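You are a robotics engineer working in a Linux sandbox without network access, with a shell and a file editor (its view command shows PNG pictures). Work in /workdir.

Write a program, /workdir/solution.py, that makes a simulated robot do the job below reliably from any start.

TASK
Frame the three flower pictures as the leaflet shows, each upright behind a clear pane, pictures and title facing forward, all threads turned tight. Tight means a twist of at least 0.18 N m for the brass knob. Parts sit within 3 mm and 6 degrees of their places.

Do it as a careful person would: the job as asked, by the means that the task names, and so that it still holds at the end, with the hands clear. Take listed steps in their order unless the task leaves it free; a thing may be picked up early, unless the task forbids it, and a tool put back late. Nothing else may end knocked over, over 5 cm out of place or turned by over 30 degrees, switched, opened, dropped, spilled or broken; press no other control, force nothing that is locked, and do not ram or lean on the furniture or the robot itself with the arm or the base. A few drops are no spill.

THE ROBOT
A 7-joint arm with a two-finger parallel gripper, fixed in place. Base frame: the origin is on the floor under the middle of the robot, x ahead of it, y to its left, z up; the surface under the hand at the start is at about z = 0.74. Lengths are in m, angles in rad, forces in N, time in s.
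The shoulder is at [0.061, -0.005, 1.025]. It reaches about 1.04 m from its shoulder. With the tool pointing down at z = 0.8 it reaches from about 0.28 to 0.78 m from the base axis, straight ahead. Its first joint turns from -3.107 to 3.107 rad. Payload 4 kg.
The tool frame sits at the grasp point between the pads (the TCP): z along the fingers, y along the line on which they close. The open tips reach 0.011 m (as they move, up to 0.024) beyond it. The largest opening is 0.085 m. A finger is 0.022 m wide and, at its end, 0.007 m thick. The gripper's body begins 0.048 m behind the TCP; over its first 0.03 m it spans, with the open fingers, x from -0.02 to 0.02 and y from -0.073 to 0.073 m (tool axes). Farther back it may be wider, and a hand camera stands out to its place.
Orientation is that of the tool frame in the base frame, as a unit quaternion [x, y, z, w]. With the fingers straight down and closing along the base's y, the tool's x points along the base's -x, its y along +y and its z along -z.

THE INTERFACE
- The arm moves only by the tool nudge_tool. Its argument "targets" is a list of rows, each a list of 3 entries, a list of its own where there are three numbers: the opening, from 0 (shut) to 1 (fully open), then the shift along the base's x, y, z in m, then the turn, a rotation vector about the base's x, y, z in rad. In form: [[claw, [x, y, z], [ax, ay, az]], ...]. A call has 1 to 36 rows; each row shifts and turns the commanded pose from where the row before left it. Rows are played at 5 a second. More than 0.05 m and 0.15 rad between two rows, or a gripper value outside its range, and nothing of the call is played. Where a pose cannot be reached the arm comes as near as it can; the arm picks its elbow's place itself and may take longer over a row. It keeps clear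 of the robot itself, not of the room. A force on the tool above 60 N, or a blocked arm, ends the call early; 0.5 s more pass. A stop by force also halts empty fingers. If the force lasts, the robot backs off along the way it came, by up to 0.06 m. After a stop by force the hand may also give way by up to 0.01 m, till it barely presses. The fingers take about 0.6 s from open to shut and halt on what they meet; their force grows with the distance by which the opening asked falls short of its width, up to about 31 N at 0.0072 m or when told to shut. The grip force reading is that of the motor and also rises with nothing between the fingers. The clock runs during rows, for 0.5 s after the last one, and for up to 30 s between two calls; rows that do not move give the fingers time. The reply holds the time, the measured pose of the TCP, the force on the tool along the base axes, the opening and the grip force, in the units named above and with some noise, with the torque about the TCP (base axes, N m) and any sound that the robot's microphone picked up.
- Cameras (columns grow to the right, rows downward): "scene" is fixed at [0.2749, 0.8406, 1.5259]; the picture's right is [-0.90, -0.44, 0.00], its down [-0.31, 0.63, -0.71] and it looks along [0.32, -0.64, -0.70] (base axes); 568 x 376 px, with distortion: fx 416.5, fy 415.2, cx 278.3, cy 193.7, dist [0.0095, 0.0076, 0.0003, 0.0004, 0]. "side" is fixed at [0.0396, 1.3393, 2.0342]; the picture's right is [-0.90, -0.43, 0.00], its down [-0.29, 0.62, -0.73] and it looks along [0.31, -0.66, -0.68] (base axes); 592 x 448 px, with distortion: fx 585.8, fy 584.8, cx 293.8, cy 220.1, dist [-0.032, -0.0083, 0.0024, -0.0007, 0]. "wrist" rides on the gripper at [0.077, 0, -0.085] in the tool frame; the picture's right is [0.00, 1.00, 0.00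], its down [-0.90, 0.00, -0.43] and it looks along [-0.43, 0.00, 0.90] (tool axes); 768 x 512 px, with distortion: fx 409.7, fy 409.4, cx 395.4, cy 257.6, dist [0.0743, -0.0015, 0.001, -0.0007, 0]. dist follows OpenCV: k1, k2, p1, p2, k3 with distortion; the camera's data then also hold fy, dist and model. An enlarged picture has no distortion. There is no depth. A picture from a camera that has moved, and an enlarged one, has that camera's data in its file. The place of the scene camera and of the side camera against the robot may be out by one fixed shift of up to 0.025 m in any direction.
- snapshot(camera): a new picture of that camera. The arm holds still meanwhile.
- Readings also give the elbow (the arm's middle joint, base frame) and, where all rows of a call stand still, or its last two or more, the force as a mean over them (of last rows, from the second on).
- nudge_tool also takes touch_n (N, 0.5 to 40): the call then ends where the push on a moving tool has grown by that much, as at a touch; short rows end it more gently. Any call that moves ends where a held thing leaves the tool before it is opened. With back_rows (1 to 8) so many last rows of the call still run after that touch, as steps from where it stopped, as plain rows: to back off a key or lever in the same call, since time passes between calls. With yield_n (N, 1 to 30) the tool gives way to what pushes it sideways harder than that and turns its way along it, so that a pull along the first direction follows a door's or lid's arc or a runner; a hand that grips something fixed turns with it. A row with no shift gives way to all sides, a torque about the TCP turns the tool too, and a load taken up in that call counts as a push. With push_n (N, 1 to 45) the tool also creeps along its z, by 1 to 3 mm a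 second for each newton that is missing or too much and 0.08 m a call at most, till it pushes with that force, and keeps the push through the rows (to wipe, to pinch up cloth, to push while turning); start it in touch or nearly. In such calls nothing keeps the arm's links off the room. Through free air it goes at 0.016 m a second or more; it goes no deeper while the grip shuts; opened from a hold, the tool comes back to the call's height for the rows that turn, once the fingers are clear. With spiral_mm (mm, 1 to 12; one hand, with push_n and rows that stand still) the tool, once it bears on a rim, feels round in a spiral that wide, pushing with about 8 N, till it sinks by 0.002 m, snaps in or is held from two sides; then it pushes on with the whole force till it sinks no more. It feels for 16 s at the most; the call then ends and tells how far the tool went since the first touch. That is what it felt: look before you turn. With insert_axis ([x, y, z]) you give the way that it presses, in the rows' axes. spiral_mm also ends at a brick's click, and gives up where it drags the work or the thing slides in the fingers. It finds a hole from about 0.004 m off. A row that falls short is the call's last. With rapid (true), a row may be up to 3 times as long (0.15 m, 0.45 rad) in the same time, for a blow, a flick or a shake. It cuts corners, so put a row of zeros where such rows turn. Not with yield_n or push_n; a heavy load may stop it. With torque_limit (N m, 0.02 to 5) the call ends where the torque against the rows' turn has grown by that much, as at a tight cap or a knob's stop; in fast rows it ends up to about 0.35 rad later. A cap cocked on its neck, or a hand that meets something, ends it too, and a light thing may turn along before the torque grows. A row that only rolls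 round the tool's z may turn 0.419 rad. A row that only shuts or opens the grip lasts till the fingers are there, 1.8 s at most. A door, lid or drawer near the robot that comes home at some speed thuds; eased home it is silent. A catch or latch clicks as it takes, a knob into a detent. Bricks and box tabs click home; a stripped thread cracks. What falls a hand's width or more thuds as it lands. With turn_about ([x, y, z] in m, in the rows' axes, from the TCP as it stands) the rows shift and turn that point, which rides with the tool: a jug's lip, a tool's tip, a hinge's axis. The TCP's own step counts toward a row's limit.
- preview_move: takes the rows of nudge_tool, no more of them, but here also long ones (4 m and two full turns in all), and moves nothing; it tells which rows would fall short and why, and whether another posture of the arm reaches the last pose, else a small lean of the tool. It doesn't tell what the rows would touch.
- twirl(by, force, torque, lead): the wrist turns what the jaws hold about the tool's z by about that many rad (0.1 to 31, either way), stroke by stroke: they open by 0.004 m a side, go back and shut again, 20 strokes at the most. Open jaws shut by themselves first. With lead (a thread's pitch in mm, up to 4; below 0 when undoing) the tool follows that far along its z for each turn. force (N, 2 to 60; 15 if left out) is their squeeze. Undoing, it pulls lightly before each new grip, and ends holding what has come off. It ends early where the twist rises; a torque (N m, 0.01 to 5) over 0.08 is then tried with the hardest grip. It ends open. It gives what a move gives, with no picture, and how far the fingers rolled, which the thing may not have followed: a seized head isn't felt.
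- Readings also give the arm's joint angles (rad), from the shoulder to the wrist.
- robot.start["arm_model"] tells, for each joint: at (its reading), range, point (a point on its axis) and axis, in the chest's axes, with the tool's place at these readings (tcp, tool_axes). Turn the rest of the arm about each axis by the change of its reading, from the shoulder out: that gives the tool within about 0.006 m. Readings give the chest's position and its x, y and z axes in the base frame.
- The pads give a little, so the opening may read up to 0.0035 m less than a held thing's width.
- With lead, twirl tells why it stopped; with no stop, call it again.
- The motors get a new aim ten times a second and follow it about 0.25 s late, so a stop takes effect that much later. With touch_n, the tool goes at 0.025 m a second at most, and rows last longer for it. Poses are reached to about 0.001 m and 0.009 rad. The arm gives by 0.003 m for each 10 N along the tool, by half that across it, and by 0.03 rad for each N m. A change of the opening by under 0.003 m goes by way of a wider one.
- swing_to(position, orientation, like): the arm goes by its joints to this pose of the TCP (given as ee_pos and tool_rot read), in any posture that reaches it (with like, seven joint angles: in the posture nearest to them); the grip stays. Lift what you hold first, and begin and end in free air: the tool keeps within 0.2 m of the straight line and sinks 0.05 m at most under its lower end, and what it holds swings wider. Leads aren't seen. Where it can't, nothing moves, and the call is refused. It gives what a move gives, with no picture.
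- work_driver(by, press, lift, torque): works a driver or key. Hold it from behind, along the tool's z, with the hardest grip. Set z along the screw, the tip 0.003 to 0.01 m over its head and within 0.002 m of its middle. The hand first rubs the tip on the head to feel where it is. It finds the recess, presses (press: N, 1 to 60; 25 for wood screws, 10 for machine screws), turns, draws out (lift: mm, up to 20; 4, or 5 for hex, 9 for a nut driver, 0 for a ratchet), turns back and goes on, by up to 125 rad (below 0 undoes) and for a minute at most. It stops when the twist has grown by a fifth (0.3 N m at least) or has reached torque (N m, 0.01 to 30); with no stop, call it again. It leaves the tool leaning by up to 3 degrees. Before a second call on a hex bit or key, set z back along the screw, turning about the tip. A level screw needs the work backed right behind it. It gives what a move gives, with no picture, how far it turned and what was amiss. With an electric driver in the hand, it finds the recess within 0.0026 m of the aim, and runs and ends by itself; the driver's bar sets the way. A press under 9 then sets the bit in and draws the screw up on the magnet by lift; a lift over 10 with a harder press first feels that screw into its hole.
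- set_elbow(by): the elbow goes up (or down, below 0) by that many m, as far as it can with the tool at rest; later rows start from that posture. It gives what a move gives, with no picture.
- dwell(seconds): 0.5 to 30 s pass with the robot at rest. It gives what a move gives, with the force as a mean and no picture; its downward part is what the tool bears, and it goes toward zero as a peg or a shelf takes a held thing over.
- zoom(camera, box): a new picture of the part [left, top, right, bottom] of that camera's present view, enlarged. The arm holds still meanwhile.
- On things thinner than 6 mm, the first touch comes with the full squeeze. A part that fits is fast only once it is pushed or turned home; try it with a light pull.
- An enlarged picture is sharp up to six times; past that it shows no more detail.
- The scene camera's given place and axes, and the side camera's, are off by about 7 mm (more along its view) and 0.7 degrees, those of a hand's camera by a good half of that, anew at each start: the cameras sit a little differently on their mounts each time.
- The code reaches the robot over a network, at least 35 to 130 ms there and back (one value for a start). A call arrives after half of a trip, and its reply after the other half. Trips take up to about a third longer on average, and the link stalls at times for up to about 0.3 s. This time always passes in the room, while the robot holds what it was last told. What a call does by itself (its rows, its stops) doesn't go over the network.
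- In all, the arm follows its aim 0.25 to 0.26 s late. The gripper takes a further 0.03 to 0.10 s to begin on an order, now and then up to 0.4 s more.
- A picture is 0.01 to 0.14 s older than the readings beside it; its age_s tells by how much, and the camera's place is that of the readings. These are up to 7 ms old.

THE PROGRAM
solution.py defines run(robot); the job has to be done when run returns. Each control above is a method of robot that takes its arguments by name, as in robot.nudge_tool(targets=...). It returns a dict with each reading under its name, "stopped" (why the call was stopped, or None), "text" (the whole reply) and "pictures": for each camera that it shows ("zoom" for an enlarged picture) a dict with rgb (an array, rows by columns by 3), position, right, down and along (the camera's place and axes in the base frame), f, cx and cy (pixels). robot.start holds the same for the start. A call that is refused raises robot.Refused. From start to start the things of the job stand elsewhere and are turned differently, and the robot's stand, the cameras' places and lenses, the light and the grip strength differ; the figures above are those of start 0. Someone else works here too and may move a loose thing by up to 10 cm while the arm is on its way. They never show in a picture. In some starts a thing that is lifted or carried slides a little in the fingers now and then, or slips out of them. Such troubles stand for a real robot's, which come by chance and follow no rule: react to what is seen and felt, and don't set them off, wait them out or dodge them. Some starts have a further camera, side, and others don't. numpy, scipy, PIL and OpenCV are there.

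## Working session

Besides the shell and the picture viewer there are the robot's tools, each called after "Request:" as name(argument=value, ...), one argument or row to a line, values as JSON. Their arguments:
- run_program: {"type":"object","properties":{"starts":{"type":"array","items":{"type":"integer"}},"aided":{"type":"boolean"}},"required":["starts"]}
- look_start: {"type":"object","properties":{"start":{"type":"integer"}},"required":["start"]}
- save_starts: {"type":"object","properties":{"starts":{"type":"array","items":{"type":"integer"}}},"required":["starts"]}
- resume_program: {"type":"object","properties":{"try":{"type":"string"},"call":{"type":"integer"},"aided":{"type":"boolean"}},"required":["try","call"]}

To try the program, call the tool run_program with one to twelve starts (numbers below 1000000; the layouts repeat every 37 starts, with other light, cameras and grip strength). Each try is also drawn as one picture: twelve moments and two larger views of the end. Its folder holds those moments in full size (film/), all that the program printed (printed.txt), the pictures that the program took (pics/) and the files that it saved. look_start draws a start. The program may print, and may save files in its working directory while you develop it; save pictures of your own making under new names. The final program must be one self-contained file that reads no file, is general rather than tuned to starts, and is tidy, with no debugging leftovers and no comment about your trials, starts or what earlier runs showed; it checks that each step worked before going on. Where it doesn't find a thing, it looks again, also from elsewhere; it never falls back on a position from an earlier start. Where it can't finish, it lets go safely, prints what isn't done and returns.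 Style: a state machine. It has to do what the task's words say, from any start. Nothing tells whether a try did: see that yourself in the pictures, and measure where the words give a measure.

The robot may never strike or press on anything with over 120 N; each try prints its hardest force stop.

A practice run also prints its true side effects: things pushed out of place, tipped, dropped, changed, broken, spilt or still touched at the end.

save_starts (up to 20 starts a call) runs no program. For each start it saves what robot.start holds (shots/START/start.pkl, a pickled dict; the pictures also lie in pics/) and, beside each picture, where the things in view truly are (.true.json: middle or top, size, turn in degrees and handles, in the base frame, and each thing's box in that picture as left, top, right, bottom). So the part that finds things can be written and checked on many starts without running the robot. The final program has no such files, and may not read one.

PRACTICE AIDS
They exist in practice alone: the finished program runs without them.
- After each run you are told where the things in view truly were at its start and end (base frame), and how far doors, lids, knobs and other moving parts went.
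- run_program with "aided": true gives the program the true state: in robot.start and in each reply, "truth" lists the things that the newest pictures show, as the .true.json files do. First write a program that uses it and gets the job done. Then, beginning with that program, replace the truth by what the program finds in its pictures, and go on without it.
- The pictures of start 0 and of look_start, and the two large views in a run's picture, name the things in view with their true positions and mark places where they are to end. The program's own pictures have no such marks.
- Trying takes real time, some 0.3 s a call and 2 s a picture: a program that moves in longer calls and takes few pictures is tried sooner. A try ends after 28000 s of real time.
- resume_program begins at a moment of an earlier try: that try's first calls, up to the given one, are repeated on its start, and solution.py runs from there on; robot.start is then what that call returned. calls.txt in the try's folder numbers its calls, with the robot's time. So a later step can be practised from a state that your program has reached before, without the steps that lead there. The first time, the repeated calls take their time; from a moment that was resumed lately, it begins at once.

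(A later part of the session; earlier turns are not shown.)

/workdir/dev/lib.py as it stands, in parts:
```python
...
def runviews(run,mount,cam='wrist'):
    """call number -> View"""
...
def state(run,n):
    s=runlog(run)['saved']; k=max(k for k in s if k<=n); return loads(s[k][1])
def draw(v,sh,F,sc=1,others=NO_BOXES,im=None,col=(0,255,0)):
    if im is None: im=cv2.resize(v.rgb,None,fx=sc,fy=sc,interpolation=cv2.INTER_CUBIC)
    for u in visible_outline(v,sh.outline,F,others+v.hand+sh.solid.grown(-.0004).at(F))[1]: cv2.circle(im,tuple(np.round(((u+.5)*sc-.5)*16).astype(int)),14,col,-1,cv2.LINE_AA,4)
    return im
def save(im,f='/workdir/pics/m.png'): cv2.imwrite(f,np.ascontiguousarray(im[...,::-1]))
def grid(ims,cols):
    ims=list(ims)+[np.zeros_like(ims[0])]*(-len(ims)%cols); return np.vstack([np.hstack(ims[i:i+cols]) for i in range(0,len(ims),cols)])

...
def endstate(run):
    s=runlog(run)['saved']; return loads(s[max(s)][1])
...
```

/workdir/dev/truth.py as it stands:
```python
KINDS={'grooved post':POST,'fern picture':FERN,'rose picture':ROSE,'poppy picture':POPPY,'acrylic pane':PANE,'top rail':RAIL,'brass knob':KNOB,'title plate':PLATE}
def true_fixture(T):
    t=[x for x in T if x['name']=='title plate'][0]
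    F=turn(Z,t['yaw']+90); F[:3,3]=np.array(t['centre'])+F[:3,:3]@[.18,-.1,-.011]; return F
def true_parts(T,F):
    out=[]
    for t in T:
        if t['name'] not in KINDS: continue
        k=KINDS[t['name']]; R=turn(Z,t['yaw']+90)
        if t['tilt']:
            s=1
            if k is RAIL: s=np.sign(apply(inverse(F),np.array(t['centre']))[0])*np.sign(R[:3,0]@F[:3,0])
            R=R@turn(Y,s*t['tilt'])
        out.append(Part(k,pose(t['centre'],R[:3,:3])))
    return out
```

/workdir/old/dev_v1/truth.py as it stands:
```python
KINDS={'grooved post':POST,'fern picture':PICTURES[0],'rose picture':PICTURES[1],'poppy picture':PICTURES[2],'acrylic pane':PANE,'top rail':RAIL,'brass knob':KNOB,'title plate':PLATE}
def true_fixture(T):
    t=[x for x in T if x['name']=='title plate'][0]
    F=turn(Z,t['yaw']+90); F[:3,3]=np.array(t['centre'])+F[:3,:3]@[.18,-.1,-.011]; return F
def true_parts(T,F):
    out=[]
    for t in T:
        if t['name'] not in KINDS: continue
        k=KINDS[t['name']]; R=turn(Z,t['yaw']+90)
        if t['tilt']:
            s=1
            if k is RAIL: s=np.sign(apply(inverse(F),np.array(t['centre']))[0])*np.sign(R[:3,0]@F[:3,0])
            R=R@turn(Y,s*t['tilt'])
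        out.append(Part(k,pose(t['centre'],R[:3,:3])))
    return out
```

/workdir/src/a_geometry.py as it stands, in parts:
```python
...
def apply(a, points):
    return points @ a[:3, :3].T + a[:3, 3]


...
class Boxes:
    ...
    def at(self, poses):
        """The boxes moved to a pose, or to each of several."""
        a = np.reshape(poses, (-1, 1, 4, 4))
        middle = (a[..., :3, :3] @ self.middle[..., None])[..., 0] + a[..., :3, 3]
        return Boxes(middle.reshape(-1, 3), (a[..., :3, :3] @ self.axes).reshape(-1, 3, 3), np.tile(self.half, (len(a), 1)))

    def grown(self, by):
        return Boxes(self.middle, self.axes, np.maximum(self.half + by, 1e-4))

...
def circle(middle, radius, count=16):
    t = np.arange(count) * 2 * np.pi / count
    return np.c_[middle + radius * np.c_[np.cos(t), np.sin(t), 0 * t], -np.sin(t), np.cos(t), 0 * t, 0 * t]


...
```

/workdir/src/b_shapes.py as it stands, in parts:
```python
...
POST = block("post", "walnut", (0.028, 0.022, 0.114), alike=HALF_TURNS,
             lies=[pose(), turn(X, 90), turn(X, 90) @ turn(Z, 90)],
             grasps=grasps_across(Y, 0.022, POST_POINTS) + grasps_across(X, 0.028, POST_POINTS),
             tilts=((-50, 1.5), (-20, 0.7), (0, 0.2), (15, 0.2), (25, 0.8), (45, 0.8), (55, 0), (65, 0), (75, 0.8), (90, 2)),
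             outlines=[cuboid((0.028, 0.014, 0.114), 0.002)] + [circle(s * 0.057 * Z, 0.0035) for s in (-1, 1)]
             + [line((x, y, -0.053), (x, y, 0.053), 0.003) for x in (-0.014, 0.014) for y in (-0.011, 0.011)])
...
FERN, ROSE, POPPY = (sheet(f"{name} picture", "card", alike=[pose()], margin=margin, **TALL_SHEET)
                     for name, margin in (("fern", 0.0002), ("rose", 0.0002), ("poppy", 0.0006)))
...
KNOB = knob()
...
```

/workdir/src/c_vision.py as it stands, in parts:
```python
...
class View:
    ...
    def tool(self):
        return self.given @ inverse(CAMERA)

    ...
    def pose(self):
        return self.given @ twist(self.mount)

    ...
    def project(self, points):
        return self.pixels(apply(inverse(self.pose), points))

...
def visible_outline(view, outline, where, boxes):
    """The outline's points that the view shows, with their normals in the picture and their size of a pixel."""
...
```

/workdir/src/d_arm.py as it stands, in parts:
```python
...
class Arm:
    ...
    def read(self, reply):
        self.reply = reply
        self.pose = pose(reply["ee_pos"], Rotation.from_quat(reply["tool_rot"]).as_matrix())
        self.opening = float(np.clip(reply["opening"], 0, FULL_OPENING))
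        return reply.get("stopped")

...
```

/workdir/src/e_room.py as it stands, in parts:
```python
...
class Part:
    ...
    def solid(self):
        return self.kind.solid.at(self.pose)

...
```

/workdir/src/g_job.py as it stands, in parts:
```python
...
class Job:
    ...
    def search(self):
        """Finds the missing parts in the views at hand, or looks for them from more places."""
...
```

View /workdir/runs/026_start33/film.png

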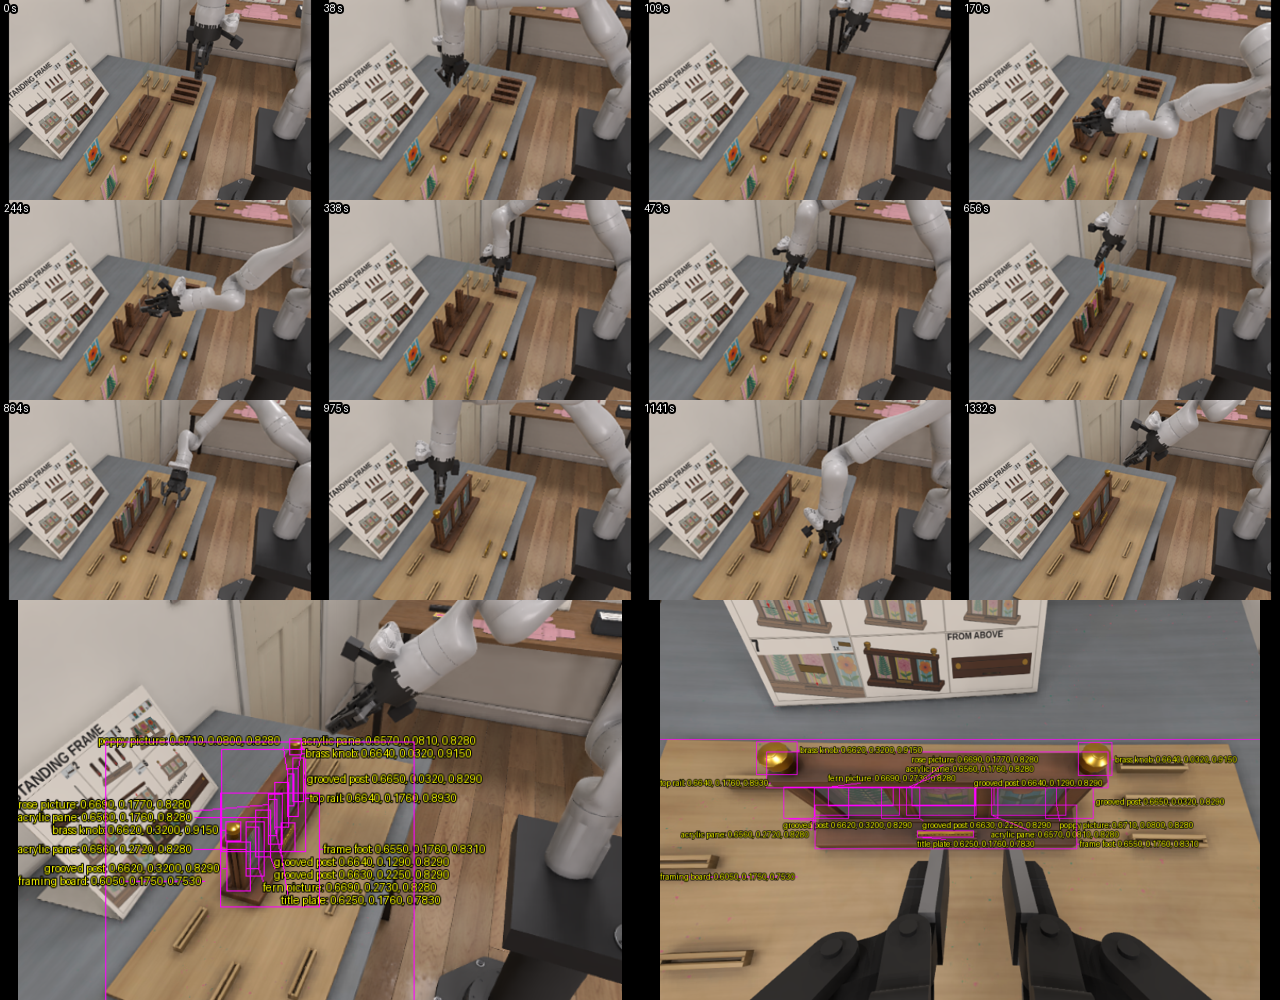

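```bash
cd /workdir && cat > seg.sh <<'EOF'
#!/bin/bash
awk -v a=$2 -v b=$3 '{n=substr($1,2)+0; if(n>=a&&n<=b) print}' runs/$1/notes.txt | sed -E 's/ +/ /g; s/real .*//; s/ t[0-9]+ / /; s/np\.float64//g; s/array//g; s/\[ /[/g' | grep -v "== choose\|== carry\|== recover\|fronts \[\]\|== search\|at grasp False\|back \[" | cut -c1-${4:-135}
EOF
chmod +x seg.sh; ./seg.sh 026_start33 265 350; ./seg.sh 026_start33 465 505
```

```text
#266 put 0.785 [0.1 0.0 0.2 | -1 -2 7] foot 0.681 [0.3 -0.1 0.0 | -0 -0 -2] 0.001
#266 plan poppy picture [0.041 0.261 0.056] to [0.006 -0.096 0.076] tilt 55 cost 0.584 fall 0.048 0.016
#269 other? 0.475 0.587 [1.5 -0.4 0.2 | -0 -31 0]
#269 seen 0.475 [-2.0 -0.3 -0.1 | 0 -3 0]
#269 SETBACK in approach the poppy picture is not where it was
#270 standing pane [(0.0, 0), (0.0, 0), (0.51, 2)]
#270 fronts [(0.94, 'popp'), (0.0, 'popp'), (0.0, 'popp')]
#270 plan poppy picture [0.042 0.26 0.056] to [0.006 -0.096 0.076] tilt 25 cost 0.761 fall 0.048 0.016
#273 other? 0.210 0.714 [-1.1 0.1 0.0 | -0 -34 0]
#273 seen 0.714 [-1.9 0.1 0.0 | -0 -34 0]
#279 gripped 0.081 34.400 [1.3 -0.9 -0.7 | 2 -2 4] [0.1, -2.0, 2.6]
#283 held 1 0.584 end [0.5 -0.2 2.4 | -1 -4 1] 0.081
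#285 held 2 0.856 end [0.2 -0.2 -1.2 | -1 2 2] 0.081
#287 over [-1.4 0.9 119.1] [-2. -2. 4.] [-0.3, -0.6, -0.9] [0.0, -0.02, 0.01]
#288 over [0. 0.1 117.6] [-0. -2. 5.] [-0.4, 0.2, -0.7] [-0.02, 0.0, -0.02]
#289 lower 0.106 True [1.8 -0.4 113.9] [-3. -6. 6.] [0.5, -0.2, 0.7] [-0.05, 0.02, 0.02]
#289 == try_again 
#291 held 1 0.756 end [1.1 -0.2 4.7 | -1 -14 2] 0.081
#293 held 2 0.885 end [0.1 -0.3 -1.1 | -1 2 2] 0.081
#293 held? 0.895 [0.0 -0.3 -2.1 | -1 1 2]
#295 over [0.7 -0.5 119. ] [4. -2. 3.] [-0.2, -1.0, -0.5] [0.02, -0.02, 0.03]
#296 over [-0.3 0.5 118.6] [4. -4. 5.] [0.9, 0.2, 0.1] [-0.02, 0.03, 0.0]
#297 lower 0.106 True [-0.3 -0.2 114.1] [4. -2. 5.] [0.3, 0.0, 0.8] [0.01, 0.0, 0.01]
#297 == try_again 
#299 held 1 0.582 end [0.7 -0.2 2.6 | -1 -7 1] 0.081
#301 held 2 0.837 end [0.3 -0.3 -1.1 | -1 1 2] 0.081
#301 held? 0.881 [0.3 -0.3 -0.2 | -1 3 2]
#303 over [0.1 0.9 119.1] [4. -2. 3.] [0.3, 0.5, -0.5] [-0.04, 0.0, -0.04]
#304 over [-0.6 -0.4 118.2] [4. -2. 3.] [-0.9, 0.1, 0.8] [-0.01, 0.02, -0.01]
#305 lower 0.106 True [1. 0.8 114.2] [6. -2. 4.] [0.8, 0.2, 0.5] [0.04, 0.02, -0.02]
#305 == try_again 
#307 held 1 0.846 end [1.0 -0.2 4.6 | -1 -13 1] 0.081
#309 held 2 0.900 end [0.4 -0.3 -1.3 | -1 -0 2] 0.081
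#309 held? 0.910 [0.2 -0.3 -1.0 | -2 3 2]
#311 over [0.5 0.3 118.8] [4. -2. 3.] [0.5, 0.7, -0.4] [0.03, 0.01, 0.03]
#312 lower 0.106 True [0.4 -1. 114.3] [4. -2. 5.] [-0.5, 0.9, 0.5] [-0.06, 0.02, 0.01]
#312 == try_again 
#314 held 1 0.549 end [0.9 -0.2 3.8 | -1 -10 1] 0.081
#316 held 2 0.858 end [0.4 -0.3 -1.3 | -1 -0 2] 0.081
#316 held? 0.863 [0.3 -0.3 -2.2 | -1 -2 2]
#318 over [-0.5 -0.7 118.4] [4. -2. 3.] [0.2, 0.4, -1.0] [0.03, 0.04, 0.02]
#319 over [0.6 -0.3 117.6] [4. -2. 3.] [0.1, 0.7, -0.1] [-0.02, 0.04, -0.01]
#320 lower 0.106 True [0.6 1. 114.2] [6. -4. 4.] [-0.5, -1.6, 0.6] [0.06, 0.04, 0.02]
#320 == try_again 
#321 SETBACK in try_again the poppy picture does not go in
#322 == park 
#326 held 1 0.593 end [2.0 -0.1 -2.7 | 0 -18 1] 0.081
#328 held 2 0.819 end [0.1 -0.3 -1.3 | -1 2 2] 0.081
#330 over [0.5 -0.4 19.3] [-7. 1. 2.] [0.5, 0.9, 0.2] [0.03, 0.01, 0.0]
#331 lower -0.003 True [0.5 -0.2 0.6] [-5. -2. 2.] [0.5, -0.7, -0.4] [0.01, 0.0, -0.01]
#334 put 0.874 [-0.8 -0.2 -0.1 | 1 18 7] foot 0.581 [-0.4 -0.8 0.0 | -0 -0 -3] 0.001
#334 == check_foot 
#340 check foot 0.803 [0.2 0.2 -0.0 | -0 -0 -1]
#340 plan poppy picture [0.04 0.26 0.056] to [0.006 -0.096 0.076] tilt 25 cost 1.784 fall 0.048 0.016
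#343 seen 0.821 [0.3 -0.6 -0.0 | 0 2 1]
#349 gripped 0.081 35.100 [0.4 0.1 -0.7 | -3 1 -1] [0.5, -0.1, 0.4]
#465 put 0.847 [0.4 0.2 -0.3 | 4 0 0] foot 0.743 [-0.6 0.5 0.0 | 0 0 2] 0.001
#465 plan knob [-0.047 0.209 0.015] to [-0.001 0.144 0.163] tilt 10 cost 0.300 fall 0.000 0.016
#468 seen 0.732 [0.5 -0.2 -0.0 | 0 0 0]
#474 gripped 0.025 34.300 [-0.9 0.2 -0.1 | 1 -3 -1] [0.8, -0.3, 0.4]
#478 held 1 0.741 end [0.1 0.2 -1.8 | 3 -2 0] 0.025
#480 held 2 0.797 end [0.1 0.3 -1.9 | 7 -4 0] 0.025
#482 over [-0.3 0.2 14.5] [5. 3. -0.] [0.5, -0.1, -0.6] [0.01, -0.02, 0.01]
#483 lower 0.000 True [0.1 -0.5 9.4] [5. 0. -0.] [0.6, 0.8, 0.4] [-0.02, -0.05, 0.01]
#483 == try_again 
#485 SETBACK in try_again the knob is stuck
#487 == check_foot 
#493 check foot 0.727 [-0.7 0.2 0.0 | 0 0 4]
#493 not found: knob
#499 placed? knob 0.750 [-0.5 -0.0 5.8 | -0 -0 -1]
#499 == reach_for_knob 
```

```bash
cd /workdir && ./seg.sh 026_start33 349 372 && cat > t72.py <<'EOF'
exec(open('dev/lib.py').read())
run='026_start33'; S=endstate(run); V=runviews(run,S['arm'].mount); ims=[]
ks=[k for k in V if 280<k<365]; print(ks)
for k in (283,285,[k for k in ks if k>349][0]):
    s=state(run,k); v=V[k]; t=s['transfer']; W=v.tool@s['held']
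    c=v.project(apply(W,np.array([[0,0,-.056]])))[0].astype(int)
    im=draw(v,POPPY,W,sc=3)
    for p in s['room'].parts:
        if p.kind is POST and p.place: draw(v,POST,p.pose,sc=3,im=im,col=(255,255,0),others=POPPY.solid.at(W))
    x0,y0=np.clip(c-(160,50),0,(768-320,512-130))
    ims.append(im[3*y0:3*(y0+130),3*x0:3*(x0+320)])
save(grid(ims,1))
EOF
python t72.py
```

```text
#349 gripped 0.081 35.100 [0.4 0.1 -0.7 | -3 1 -1] [0.5, -0.1, 0.4]
#353 held 1 0.870 end [0.3 0.2 -0.3 | 1 -1 1] 0.081
#355 over [0.4 0.4 118.6] [-1. -4. -2.] [-0.4, 0.2, -0.2] [0.0, -0.02, 0.0]
#356 lower 0.106 False [-0.9 -0.2 106.3] [-1. -4. -2.] [-0.2, 0.3, 0.0] [0.02, 0.0, 0.01]
#357 lower 0.048 False [0.4 -1.2 48.4] [-1. -0. -4.] [-1.3, -0.2, -0.4] [0.05, 0.13, -0.03]
#360 put 1.000 [0.6 -0.0 0.2 | -0 -5 -2] foot 0.750 [-0.2 0.1 -0.0 | 0 0 0] 0.000
#360 plan pane [0.015 -0.29 0.056] to [-0.007 0.096 0.076] tilt 15 cost 0.552 fall 0.044 0.016
#363 seen 0.897 [-0.8 -0.4 -0.0 | 0 1 -0]
#369 gripped 0.081 34.900 [-0.3 -1.0 0.1 | -0 0 -3] [-0.2, 0.2, 0.8]
[283, 285, 291, 293, 299, 301, 307, 309, 314, 316, 326, 328, 334, 337, 340, 343, 353, 360, 363]
```

View /workdir/pics/m.png

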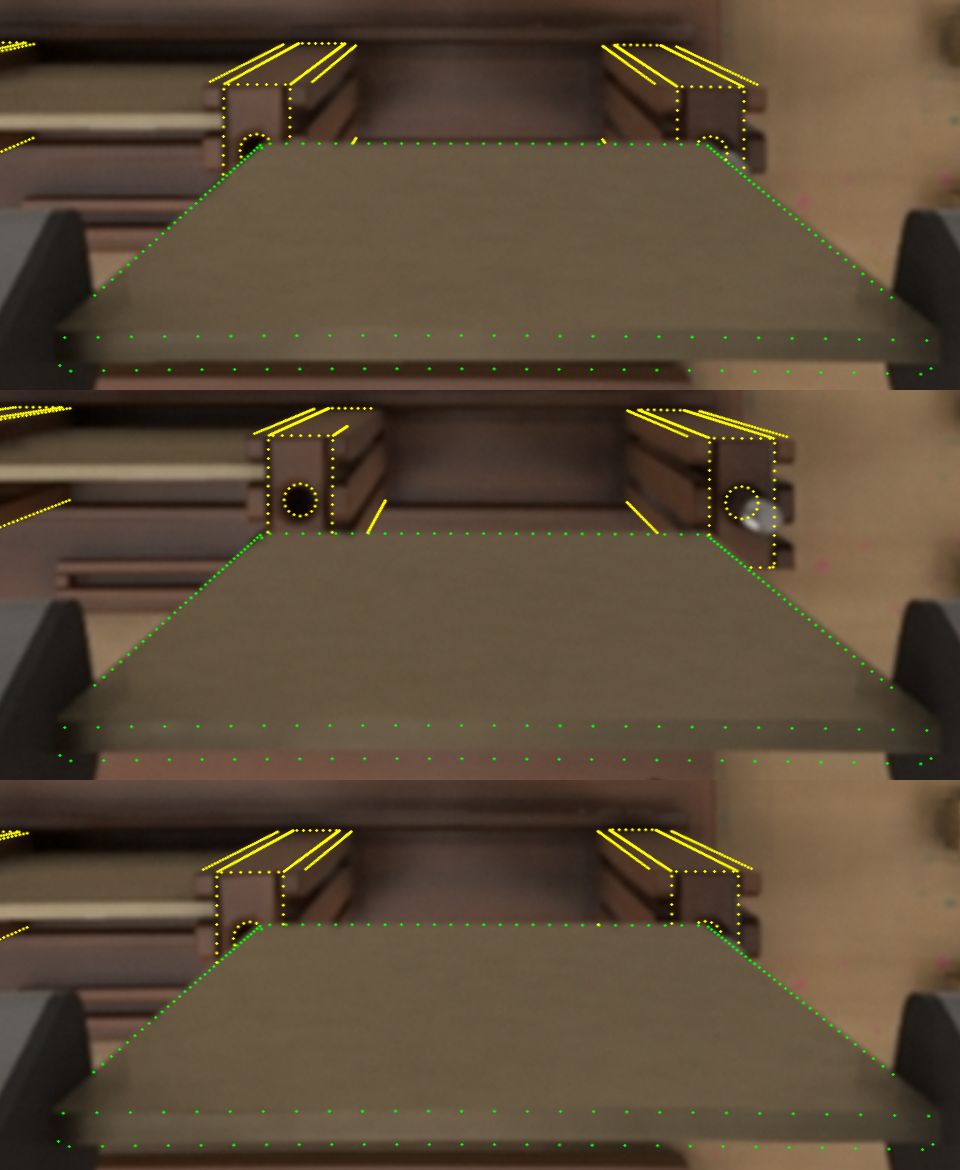

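```bash
cd /workdir && cat > t73.py <<'EOF'
import re,glob,numpy as np
np.set_printoptions(precision=1,suppress=True,linewidth=200)
rows=[]
for f in sorted(glob.glob('runs/02[0-6]_*/notes.txt')+glob.glob('runs/019_*/notes.txt')):
    kind=None
    for l in open(f):
        m=re.search(r' plan (\w+ ?\w*) \[.*tilt (\S+)',l)
        if m: kind=m.group(1).split()[-1]; tilt=m.group(2); k=0; over=None
        m=re.search(r' over \[(.*?)\]',l)
        if m: over=np.array(m.group(1).split(),float)
        m=re.search(r' lower (\S+) (True|False) \[(.*?)\]',l)
        if m and over is not None and float(m.group(1))>0.05 and over[2]>60:
            rows.append((f[5:16],kind,tilt,k,m.group(2)=='True',over,np.array(m.group(3).split(),float))); k+=1; over=None
for kind in ('post','picture','pane'):
    R=[r for r in rows if r[1]==kind]
    print(kind,len(R),[(k,sum(r[3]==k for r in R),sum(r[3]==k and r[4] for r in R)) for k in range(5)])
    ok=np.array([r[6][:2] for r in R if not r[4] and r[3]==0]); print(' ok std',ok.std(0),'p95',np.percentile(np.abs(ok),95,axis=0))
    for r in R:
        if r[4] or r[3]>0: print('  ',r[0],r[2],r[3],'MISS' if r[4] else 'in',r[5][:2],r[6])
EOF
python t73.py
```

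```text
Traceback (most recent call last):
  File "/workdir/t73.py", line 13, in <module>
    rows.append((f[5:16],kind,tilt,k,m.group(2)=='True',over,np.array(m.group(3).split(),float))); k+=1; over=None
                              ^^^^
NameError: name 'tilt' is not defined
```

```bash
cd /workdir && sed -i 's/    kind=None/    kind=tilt=None; k=0; over=None/; s/ plan (\\w+ ?\\w\*) \\\[.\*tilt (\\S+)/ plan (\\w+ ?\\w*) .*tilt (\\S+)/' t73.py && python t73.py
```

```text
post 69 [(0, 64, 2), (1, 2, 1), (2, 1, 1), (3, 1, 1), (4, 1, 1)]
 ok std [0.6 0.5] p95 [1.1 0.9]
   024_start21 80 0 MISS [-0.5  0.3] [-1.   0.2 70.5]
   024_start21 80 1 MISS [-0.5 -0.4] [ 0.5  0.5 70.6]
   024_start21 80 2 MISS [-0.4  0.3] [-0.2 -0.7 70.5]
   024_start21 80 3 MISS [0.6 0.3] [ 0.3  0.4 70.7]
   024_start21 80 4 MISS [-0.6  0.2] [-0.1  0.5 70.5]
   026_start28 55 0 MISS [ 0.2 -0.2] [ -0.2  -0.5 137.7]
   026_start28 55 1 in [0.4 0.4] [ -0.7   0.  130.1]
picture 52 [(0, 46, 3), (1, 3, 1), (2, 1, 1), (3, 1, 1), (4, 1, 1)]
 ok std [0.5 0.5] p95 [0.9 1. ]
   026_start26 60 0 MISS [0.2 0.5] [  0.   -1.6 108.9]
   026_start26 60 1 in [-0.5 -0. ] [  1.7  -0.5 105.1]
   026_start29 60 0 MISS [ 0.5 -0.6] [ -0.1   0.8 112. ]
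   026_start29 60 1 in [-0.4 -0.1] [ -0.   -0.3 104.9]
   026_start33 25 0 MISS [0.  0.1] [  1.8  -0.4 113.9]
   026_start33 25 1 MISS [-0.3  0.5] [ -0.3  -0.2 114.1]
   026_start33 25 2 MISS [-0.6 -0.4] [  1.    0.8 114.2]
   026_start33 25 3 MISS [0.5 0.3] [  0.4  -1.  114.3]
   026_start33 25 4 MISS [ 0.6 -0.3] [  0.6   1.  114.2]
pane 48 [(0, 45, 2), (1, 2, 1), (2, 1, 0), (3, 0, 0), (4, 0, 0)]
 ok std [0.5 0.5] p95 [1.1 0.9]
   024_start22 20 0 MISS [0.5 0.3] [  1.6   0.7 113.9]
   024_start22 20 1 in [0.3 0.2] [  0.3   0.5 105.6]
   024_start24 25 0 MISS [-0.2  0.3] [  0.8   2.2 113.9]
   024_start24 25 1 MISS [-0.5 -0.2] [ -0.1  -1.4 114.2]
   024_start24 25 2 in [-0.2  0.4] [  0.1  -0.1 104.7]
```

```bash
cd /workdir && ./seg.sh 026_start28 0 60 | grep -i "knob"; ./seg.sh 026_start28 548 735 | grep -v "down \|firm \|over \|== "
```

```text
#26 found knob 0.830 [-0.148 0.195 0.015]
#26 weak knob 0.540 [0.152 -0.172 -0. ]
#26 weak knob 0.510 [0.152 -0.175 0.003]
#26 weak knob 0.430 [0.151 -0.176 0. ]
#26 weak knob 0.520 [0.152 -0.176 0. ]
#26 weak knob 0.440 [0.152 -0.172 -0. ]
#26 weak knob 0.450 [0.152 -0.177 0. ]
#26 not found: post, rose picture, pane, knob
#32 weak knob 0.480 [0.152 -0.172 0. ]
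#32 weak knob 0.530 [0.152 -0.179 0. ]
#32 weak knob 0.470 [0.152 -0.175 -0. ]
#32 weak knob 0.450 [0.151 -0.174 0.003]
#32 weak knob 0.430 [0.153 -0.176 0. ]
#32 weak knob 0.490 [0.152 -0.171 0. ]
#32 not found: rose picture, pane, knob
#39 found knob 0.500 [0.154 -0.171 0. ]
#550 put 0.945 [0.3 0.3 -1.2 | -0 0 0] foot 0.889 [0.4 0.2 0.0 | 0 0 -4] 0.001
#550 plan knob [0.154 -0.171 0. ] to [0. -0.144 0.163] tilt -15 cost 2.400 fall 0.000 0.006
#553 other? 0.492 0.492 [0.0 -0.0 -0.0 | -0 0 0]
#553 seen 0.492 [1.4 -0.9 -0.0 | -0 0 3]
#553 SETBACK in approach the knob is not where it was
#555 weak knob 0.560 [0.155 -0.172 0. ]
#555 weak knob 0.510 [0.154 -0.178 0. ]
#555 weak knob 0.470 [0.151 -0.18 0. ]
#555 weak knob 0.480 [0.152 -0.182 0.003]
#555 weak knob 0.430 [0.155 -0.178 0. ]
#555 weak knob 0.410 [0.158 -0.172 0. ]
#555 not found: knob
#561 weak knob 0.470 [0.152 -0.176 0.003]
#561 weak knob 0.550 [0.154 -0.172 0. ]
#561 weak knob 0.490 [0.154 -0.175 -0. ]
#561 weak knob 0.400 [0.151 -0.177 -0. ]
#561 not found: knob
#569 weak knob 0.530 [0.153 -0.176 0.003]
#569 weak knob 0.490 [0.156 -0.179 0. ]
#569 weak knob 0.520 [0.154 -0.172 -0. ]
#569 weak knob 0.480 [0.152 -0.177 -0. ]
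#569 weak knob 0.470 [0.154 -0.175 0. ]
#569 not found: knob
#575 weak knob 0.530 [0.153 -0.176 0.003]
#575 weak knob 0.490 [0.156 -0.179 0. ]
#575 weak knob 0.520 [0.154 -0.172 -0. ]
#575 weak knob 0.480 [0.152 -0.177 -0. ]
#575 weak knob 0.470 [0.154 -0.175 0. ]
#575 not found: knob
#581 weak knob 0.590 [0.152 -0.175 0.003]
#581 weak knob 0.520 [0.157 -0.178 -0. ]
#581 weak knob 0.510 [0.153 -0.172 -0. ]
#581 weak knob 0.460 [0.152 -0.177 0. ]
#581 weak knob 0.440 [0.152 -0.176 -0. ]
#581 weak knob 0.450 [0.154 -0.176 -0. ]
#581 not found: knob
#587 weak knob 0.580 [0.152 -0.175 0.003]
#587 weak knob 0.520 [0.157 -0.172 0. ]
#587 weak knob 0.530 [0.152 -0.172 0. ]
#587 weak knob 0.480 [0.154 -0.175 0. ]
#587 weak knob 0.470 [0.153 -0.174 0. ]
#587 weak knob 0.470 [0.154 -0.172 -0. ]
#587 weak knob 0.480 [0.152 -0.177 0. ]
#587 not found: knob
#594 found knob 0.580 [0.152 -0.175 0.003]
#594 plan knob [0.152 -0.175 0.003] to [0. -0.144 0.163] tilt 10 cost 0.300 fall 0.000 0.016
#597 other? 0.255 0.255 [-0.0 0.0 0.0 | 0 0 0]
#597 seen 0.255 [-0.6 -1.4 0.0 | 0 -0 -0]
#597 SETBACK in approach the knob is not where it was
#599 weak knob 0.450 [0.154 -0.172 -0. ]
#599 weak knob 0.480 [0.156 -0.179 -0. ]
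#599 weak knob 0.490 [0.156 -0.179 0. ]
#599 weak knob 0.450 [0.157 -0.176 -0. ]
#599 weak knob 0.410 [0.156 -0.174 0.003]
#599 weak knob 0.420 [0.152 -0.173 -0. ]
#599 not found: knob
#605 weak knob 0.630 [0.151 -0.176 0.003]
#605 weak knob 0.460 [0.152 -0.173 0. ]
#605 weak knob 0.480 [0.157 -0.177 -0. ]
#605 weak knob 0.510 [0.158 -0.173 -0. ]
#605 weak knob 0.510 [0.157 -0.175 -0. ]
#605 weak knob 0.460 [0.157 -0.177 -0. ]
#605 weak knob 0.480 [0.158 -0.175 0. ]
#605 weak knob 0.500 [0.158 -0.173 -0. ]
#605 weak knob 0.520 [0.152 -0.173 -0. ]
#605 weak knob 0.460 [0.152 -0.178 0. ]
#605 weak knob 0.430 [0.154 -0.172 -0. ]
#605 weak knob 0.460 [0.154 -0.172 0. ]
#605 weak knob 0.380 [0.15 -0.175 -0. ]
#605 weak knob 0.440 [0.154 -0.179 0. ]
#605 weak knob 0.390 [0.151 -0.178 0. ]
#605 not found: knob
#611 weak knob 0.590 [0.151 -0.175 0.003]
#611 weak knob 0.440 [0.154 -0.172 -0. ]
#611 weak knob 0.470 [0.154 -0.179 0. ]
#611 weak knob 0.470 [0.151 -0.178 -0. ]
#611 weak knob 0.460 [0.152 -0.173 0. ]
#611 weak knob 0.470 [0.157 -0.174 0. ]
#611 not found: knob
#617 weak knob 0.600 [0.151 -0.176 0.003]
#617 weak knob 0.510 [0.157 -0.173 -0. ]
#617 weak knob 0.460 [0.152 -0.173 0. ]
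#617 weak knob 0.450 [0.155 -0.172 0. ]
#617 weak knob 0.450 [0.151 -0.178 0. ]
#617 not found: knob
#623 weak knob 0.600 [0.151 -0.176 0.003]
#623 weak knob 0.510 [0.157 -0.173 -0. ]
#623 weak knob 0.460 [0.152 -0.173 0. ]
#623 weak knob 0.450 [0.155 -0.172 0. ]
#623 weak knob 0.450 [0.151 -0.178 0. ]
#623 not found: knob
#629 weak knob 0.620 [0.152 -0.176 0.003]
#629 weak knob 0.520 [0.157 -0.178 -0. ]
#629 weak knob 0.510 [0.152 -0.178 0. ]
#629 weak knob 0.470 [0.151 -0.175 -0. ]
#629 weak knob 0.510 [0.158 -0.175 -0. ]
#629 not found: knob
#635 found knob 0.540 [0.157 -0.178 -0. ]
#635 SETBACK in choose there is no way to take the knob
#636 not found: knob
#642 weak knob 0.570 [0.152 -0.179 0. ]
#642 weak knob 0.620 [0.151 -0.173 0.003]
#642 weak knob 0.530 [0.153 -0.173 0. ]
#642 weak knob 0.500 [0.151 -0.176 0. ]
#642 weak knob 0.520 [0.153 -0.173 0. ]
#642 weak knob 0.520 [0.152 -0.172 -0. ]
#642 weak knob 0.420 [0.153 -0.176 0. ]
#642 not found: knob
#648 weak knob 0.610 [0.152 -0.173 0.003]
#648 weak knob 0.570 [0.155 -0.172 0. ]
#648 weak knob 0.580 [0.156 -0.172 -0. ]
#648 weak knob 0.570 [0.151 -0.176 0. ]
#648 weak knob 0.460 [0.152 -0.174 0. ]
#648 weak knob 0.380 [0.149 -0.171 -0. ]
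#648 not found: knob
#654 weak knob 0.580 [0.152 -0.173 0.003]
#654 weak knob 0.530 [0.153 -0.173 0. ]
#654 weak knob 0.570 [0.156 -0.173 0. ]
#654 weak knob 0.540 [0.156 -0.172 0. ]
#654 weak knob 0.540 [0.153 -0.174 0. ]
#654 weak knob 0.460 [0.152 -0.174 0. ]
#654 weak knob 0.480 [0.151 -0.175 0. ]
#654 not found: knob
#661 weak knob 0.570 [0.152 -0.173 0.003]
#661 weak knob 0.600 [0.156 -0.173 0. ]
#661 weak knob 0.550 [0.156 -0.171 0. ]
#661 weak knob 0.560 [0.153 -0.173 0. ]
#661 weak knob 0.510 [0.152 -0.175 0. ]
#661 weak knob 0.480 [0.152 -0.174 0. ]
#661 weak knob 0.470 [0.149 -0.172 0. ]
#661 not found: knob
#667 weak knob 0.570 [0.156 -0.172 0. ]
#667 weak knob 0.580 [0.152 -0.173 0.003]
#667 weak knob 0.540 [0.152 -0.174 -0. ]
#667 weak knob 0.520 [0.155 -0.173 0. ]
#667 weak knob 0.490 [0.152 -0.175 0. ]
#667 not found: knob
#674 found knob 0.580 [0.156 -0.172 -0. ]
#674 plan knob [0.156 -0.172 -0. ] to [-0.135 -0.369 0.015] tilt -30 cost 1.500 fall 0.000 0.016
#677 other? 0.461 0.461 [0.0 -0.0 0.0 | 0 -0 -0]
#677 seen 0.461 [1.8 -0.4 0.0 | -0 -0 -3]
#683 gripped 0.026 31.100 [-0.3 -0.9 -0.1 | 3 -2 -5] [-0.1, 0.3, 0.3]
#687 held 1 0.396 end [-0.1 -0.0 -0.5 | -0 3 -0] 0.026
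#689 held 2 0.409 end [-0.1 -0.0 -0.3 | 0 4 -0] 0.026
#689 held? 0.482 [-3.7 0.1 0.3 | 0 160 -0]
#692 lower -0.003 False [-0.1 0.1 -2.2] [-3. -0. 7.] [-0.1, -0.1, -0.4] [0.01, 0.01, 0.0]
#695 put 0.231 [-0.1 0.2 -2.3 | 0 -0 0] foot 0.000 [-0.0 0.0 0.0 | 0 -0 0] 0.000
#695 SETBACK in verify the knob is not where it was put
#696 not found: knob
#702 found knob 0.740 [-0.122 -0.373 0.012]
#702 plan knob [-0.122 -0.373 0.012] to [-0.084 -0.369 0.015] tilt -55 cost 2.004 fall 0.000 0.016
#705 seen 0.661 [-0.1 0.0 -0.0 | 0 0 1]
#711 gripped 0.026 38.500 [-0.7 -0.2 -0.9 | 3 -7 1] [-0.1, -0.2, 0.1]
#715 held 1 0.743 end [0.0 0.0 0.6 | 0 -2 0] 0.026
#717 held 2 0.760 end [0.0 0.1 0.6 | 0 -1 0] 0.026
#720 lower -0.003 True [0.1 0.3 0.1] [-2. 5. -0.] [0.5, 0.3, 0.4] [-0.01, 0.04, -0.01]
#723 put 0.611 [0.0 0.3 0.4 | 1 0 -0] foot 0.687 [2.9 4.7 0.0 | 0 0 -1] 0.006
#723 plan knob [-0.084 -0.369 0.015] to [0. -0.144 0.163] tilt 0 cost 0.000 fall 0.000 0.016
#726 seen 0.885 [-0.5 0.5 -0.0 | 0 -0 0]
#732 gripped 0.026 31.200 [0.2 -0.1 0.8 | 1 4 -2] [0.0, -0.7, 1.1]
```

```bash
cd /workdir && ./seg.sh 026_start32 0 60 | grep -i "knob"; ./seg.sh 026_start32 460 640 | grep -v "down \|firm \|over \|== "
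```

```text
#27 not found: post, knob
#33 found knob 0.750 [-0.25 -0.332 0.003]
#33 weak knob 0.600 [-0.25 -0.448 0.003]
#33 weak knob 0.480 [-0.256 -0.444 -0. ]
#33 weak knob 0.440 [-0.252 -0.448 -0. ]
#33 weak knob 0.440 [-0.251 -0.446 0. ]
#33 weak knob 0.460 [-0.257 -0.448 0. ]
#33 weak knob 0.440 [-0.251 -0.443 0. ]
#33 not found: knob
#39 found knob 0.550 [-0.25 -0.448 0.003]
#463 put 0.694 [0.1 -0.0 0.1 | 0 0 0] foot 0.621 [-0.4 0.4 -0.0 | -0 0 -0] 0.001
#463 plan knob [-0.25 -0.448 0.003] to [-0. -0.144 0.163] tilt 0 cost 0.000 fall 0.000 0.016
#466 other? 0.283 0.283 [0.0 0.0 0.0 | 0 0 -0]
#466 seen 0.283 [-1.1 -0.3 -0.0 | 0 -0 0]
#466 SETBACK in approach the knob is not where it was
#467 weak knob 0.520 [-0.255 -0.451 -0. ]
#467 weak knob 0.420 [-0.255 -0.45 0. ]
#467 weak knob 0.360 [-0.255 -0.447 -0. ]
#467 not found: knob
#473 weak knob 0.440 [-0.257 -0.448 -0. ]
#473 weak knob 0.450 [-0.25 -0.449 -0. ]
#473 not found: knob
#480 weak knob 0.440 [-0.257 -0.448 -0. ]
#480 weak knob 0.450 [-0.25 -0.449 -0. ]
#480 not found: knob
#486 weak knob 0.450 [-0.257 -0.448 -0. ]
#486 weak knob 0.510 [-0.251 -0.447 0.003]
#486 weak knob 0.450 [-0.25 -0.445 -0. ]
#486 weak knob 0.440 [-0.255 -0.444 -0. ]
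#486 weak knob 0.480 [-0.253 -0.444 0. ]
#486 not found: knob
#492 weak knob 0.520 [-0.251 -0.447 0.003]
#492 weak knob 0.480 [-0.25 -0.445 -0. ]
#492 weak knob 0.450 [-0.257 -0.447 -0. ]
#492 weak knob 0.440 [-0.255 -0.444 -0. ]
#492 weak knob 0.470 [-0.251 -0.446 0. ]
#492 not found: knob
#499 weak knob 0.450 [-0.253 -0.444 -0. ]
#499 weak knob 0.500 [-0.251 -0.446 0.003]
#499 weak knob 0.490 [-0.255 -0.444 -0. ]
#499 weak knob 0.500 [-0.25 -0.445 -0. ]
#499 not found: knob
#506 found knob 0.530 [-0.251 -0.446 0.003]
#506 plan knob [-0.251 -0.446 0.003] to [-0. -0.144 0.163] tilt 0 cost 0.000 fall 0.000 0.016
#509 other? 0.424 0.424 [0.0 0.0 0.0 | 0 -0 -0]
#509 seen 0.424 [0.8 0.7 -0.0 | -0 -0 0]
#509 SETBACK in approach the knob is not where it was
#510 weak knob 0.470 [-0.25 -0.446 0. ]
#510 weak knob 0.350 [-0.258 -0.447 -0. ]
#510 weak knob 0.400 [-0.249 -0.444 0. ]
#510 weak knob 0.390 [-0.249 -0.444 -0. ]
#510 weak knob 0.410 [-0.254 -0.446 0. ]
#510 weak knob 0.420 [-0.254 -0.446 0. ]
#510 weak knob 0.470 [-0.249 -0.447 -0. ]
#510 weak knob 0.360 [-0.251 -0.445 0.003]
#510 not found: knob
#516 weak knob 0.460 [-0.256 -0.445 -0. ]
#516 weak knob 0.450 [-0.251 -0.445 0.003]
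#516 weak knob 0.390 [-0.258 -0.448 -0. ]
#516 weak knob 0.440 [-0.25 -0.446 -0. ]
#516 not found: knob
#522 weak knob 0.450 [-0.258 -0.446 -0. ]
#522 weak knob 0.450 [-0.251 -0.446 0.003]
#522 not found: knob
#528 weak knob 0.450 [-0.258 -0.446 -0. ]
#528 weak knob 0.450 [-0.251 -0.446 0.003]
#528 not found: knob
#534 weak knob 0.420 [-0.248 -0.443 0. ]
#534 weak knob 0.450 [-0.252 -0.446 0.003]
#534 not found: knob
#540 weak knob 0.470 [-0.258 -0.448 0. ]
#540 weak knob 0.440 [-0.25 -0.446 0. ]
#540 weak knob 0.500 [-0.251 -0.447 0.003]
#540 weak knob 0.460 [-0.252 -0.444 -0. ]
#540 not found: knob
#546 weak knob 0.470 [-0.258 -0.448 0. ]
#546 weak knob 0.440 [-0.25 -0.446 0. ]
#546 weak knob 0.500 [-0.251 -0.447 0.003]
#546 weak knob 0.460 [-0.252 -0.444 -0. ]
#546 not found: knob
#552 weak knob 0.490 [-0.251 -0.447 0.003]
#552 weak knob 0.480 [-0.258 -0.446 -0. ]
#552 weak knob 0.460 [-0.25 -0.445 -0. ]
#552 not found: knob
#558 weak knob 0.490 [-0.251 -0.447 0.003]
#558 weak knob 0.480 [-0.258 -0.446 -0. ]
#558 weak knob 0.460 [-0.25 -0.445 -0. ]
#558 not found: knob
#565 weak knob 0.490 [-0.251 -0.447 0.003]
#565 weak knob 0.480 [-0.258 -0.446 -0. ]
#565 weak knob 0.460 [-0.25 -0.445 -0. ]
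#565 not found: knob
#571 found knob 0.530 [-0.258 -0.448 -0. ]
#571 plan knob [-0.258 -0.448 -0. ] to [-0.147 -0.36 0.015] tilt 40 cost 1.500 fall 0.000 0.016
#574 other? 0.563 0.563 [0.0 0.0 0.0 | -0 -0 -0]
#574 seen 0.563 [0.2 -0.3 -0.0 | -0 -0 1]
#580 gripped 0.026 23.000 [0.2 -0.1 -0.1 | 6 1 -1] [-0.1, 0.2, 0.6]
#584 held 1 0.478 end [0.0 0.0 0.1 | -0 -1 0] 0.026
#586 held 2 0.521 end [0.0 -0.0 0.2 | -0 -3 -0] 0.026
#586 held? 0.566 [-5.6 -0.1 -0.0 | 0 241 -0]
#589 lower -0.003 False [-0.4 0.4 -2.9] [-1. -2. 0.] [-0.2, -0.5, -0.1] [0.01, -0.01, 0.04]
#592 put 0.120 [-0.1 0.1 -0.4 | -0 -0 -0] foot 0.000 [-0.0 0.0 -0.0 | 0 -0 -0] 0.000
#592 SETBACK in verify the knob is not where it was put
#593 not found: knob
#599 found knob 0.720 [-0.137 -0.351 0.012]
#599 plan knob [-0.137 -0.351 0.012] to [-0. -0.144 0.163] tilt -5 cost 0.700 fall 0.000 0.016
#602 seen 0.742 [0.6 0.0 -0.0 | 0 -0 3]
#608 gripped 0.026 23.100 [0.2 -0.0 -0.0 | -8 -3 -1] [-0.6, -0.5, -0.5]
#612 held 1 0.787 end [-0.0 -0.1 0.5 | -1 0 0] 0.026
#615 lower 0.000 True [-0.6 -0.5 5.4] [4. -1. 0.] [-0.2, -0.7, -0.3] [0.01, -0.04, -0.04]
#618 pull True [0.3 0.0 0.1 | 0 0 0] [-0.2, -1.0, -0.2]
```

```bash
cd /workdir && cat dev/truth.py && cat > t74.py <<'EOF'
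exec(open('dev/lib.py').read())
ims=[]
for run,p,ks in (('026_start28',(0.719,0.05,0.755),(553,597,561,605,677,642)),('026_start32',(0.412,-0.273,0.755),(466,509,473,516,574,33))):
    S=endstate(run); V=runviews(run,S['arm'].mount); r=S['room']
    for k in ks:
        v=V[max(x for x in V if x<=k)]
        q=np.array((0.1525,-0.175,0.003) if '28' in run else (-0.251,-0.447,0.003))
        W=r.board@pose(q); c=v.project(W[None,:3,3])[0]; d=np.linalg.norm(v.eye-W[:3,3]); h=int(410*0.024/d); sc=150/h
        M=np.array([[sc,0,150-sc*c[0]],[0,sc,150-sc*c[1]]]); im=cv2.warpAffine(v.rgb,M,(300,300),flags=cv2.INTER_CUBIC)
        for u in visible_outline(v,KNOB.outline,W,v.hand+KNOB.solid.grown(-.0004).at(W))[1]: cv2.circle(im,tuple((M@(*u,1)).astype(int)),1,(0,255,0),-1)
        cv2.putText(im,f'{k} {d:.2f}',(3,14),0,.5,(255,255,255)); ims.append(im)
save(grid(ims,4))
EOF
python t74.py
```

```text
KINDS={'grooved post':POST,'fern picture':FERN,'rose picture':ROSE,'poppy picture':POPPY,'acrylic pane':PANE,'top rail':RAIL,'brass knob':KNOB,'title plate':PLATE}
def true_fixture(T):
    t=[x for x in T if x['name']=='title plate'][0]
    F=turn(Z,t['yaw']+90); F[:3,3]=np.array(t['centre'])+F[:3,:3]@[.18,-.1,-.011]; return F
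def true_parts(T,F):
    out=[]
    for t in T:
        if t['name'] not in KINDS: continue
        k=KINDS[t['name']]; R=turn(Z,t['yaw']+90)
        if t['tilt']:
            s=1
            if k is RAIL: s=np.sign(apply(inverse(F),np.array(t['centre']))[0])*np.sign(R[:3,0]@F[:3,0])
            R=R@turn(Y,s*t['tilt'])
        out.append(Part(k,pose(t['centre'],R[:3,:3])))
    return out
```

View /workdir/pics/m.png

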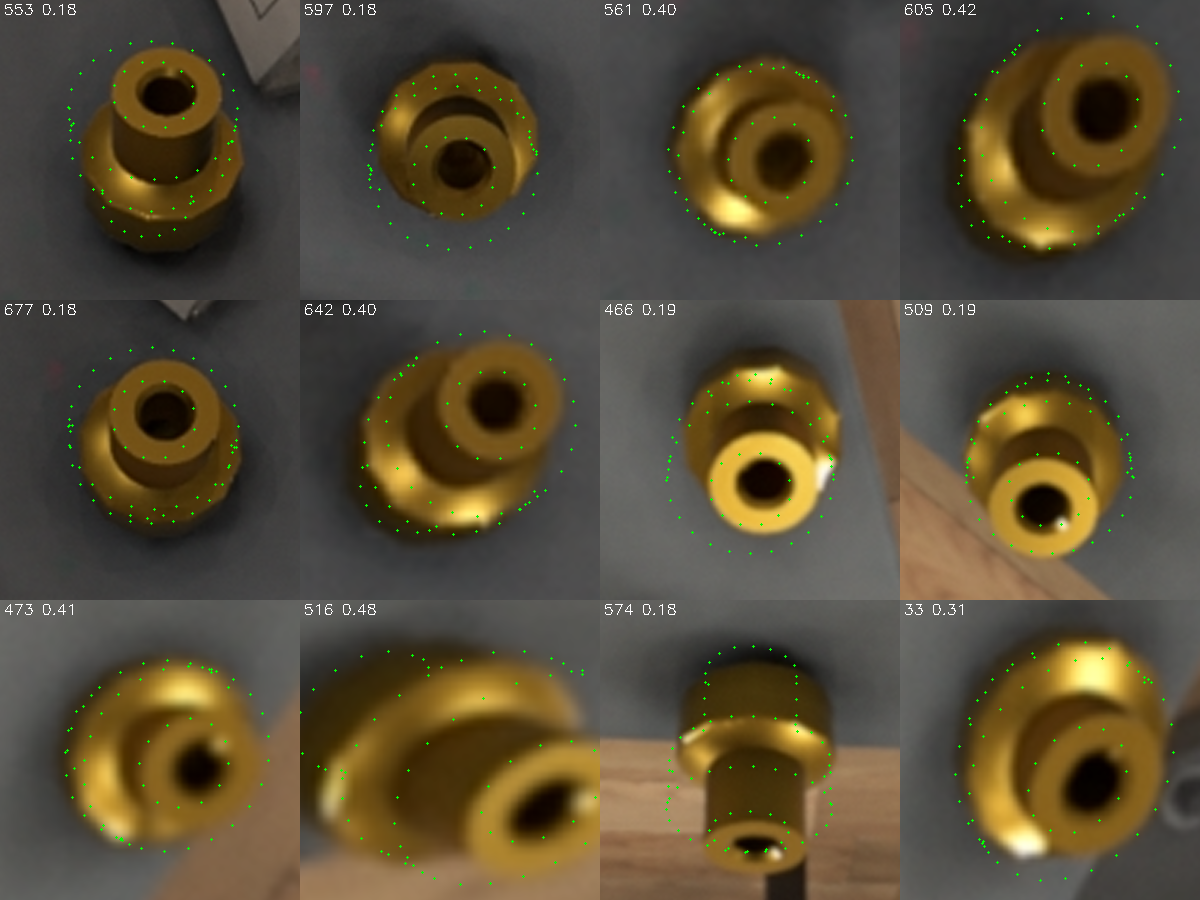

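Request:
save_starts(
  starts=[26,27,28,29,30,31,32,33],
)

```text
shots/26: start.pkl, pics/000_scene.true.json, pics/000_wrist.true.json, pics/000_side.true.json
shots/27: start.pkl, pics/000_scene.true.json, pics/000_wrist.true.json, pics/000_side.true.json
shots/28: start.pkl, pics/000_scene.true.json, pics/000_wrist.true.json, pics/000_side.true.json
shots/29: start.pkl, pics/000_scene.true.json, pics/000_wrist.true.json, pics/000_side.true.json
shots/30: start.pkl, pics/000_scene.true.json, pics/000_wrist.true.json, pics/000_side.true.json
shots/31: start.pkl, pics/000_scene.true.json, pics/000_wrist.true.json, pics/000_side.true.json
shots/32: start.pkl, pics/000_scene.true.json, pics/000_wrist.true.json, pics/000_side.true.json
shots/33: start.pkl, pics/000_scene.true.json, pics/000_wrist.true.json, pics/000_side.true.json
```

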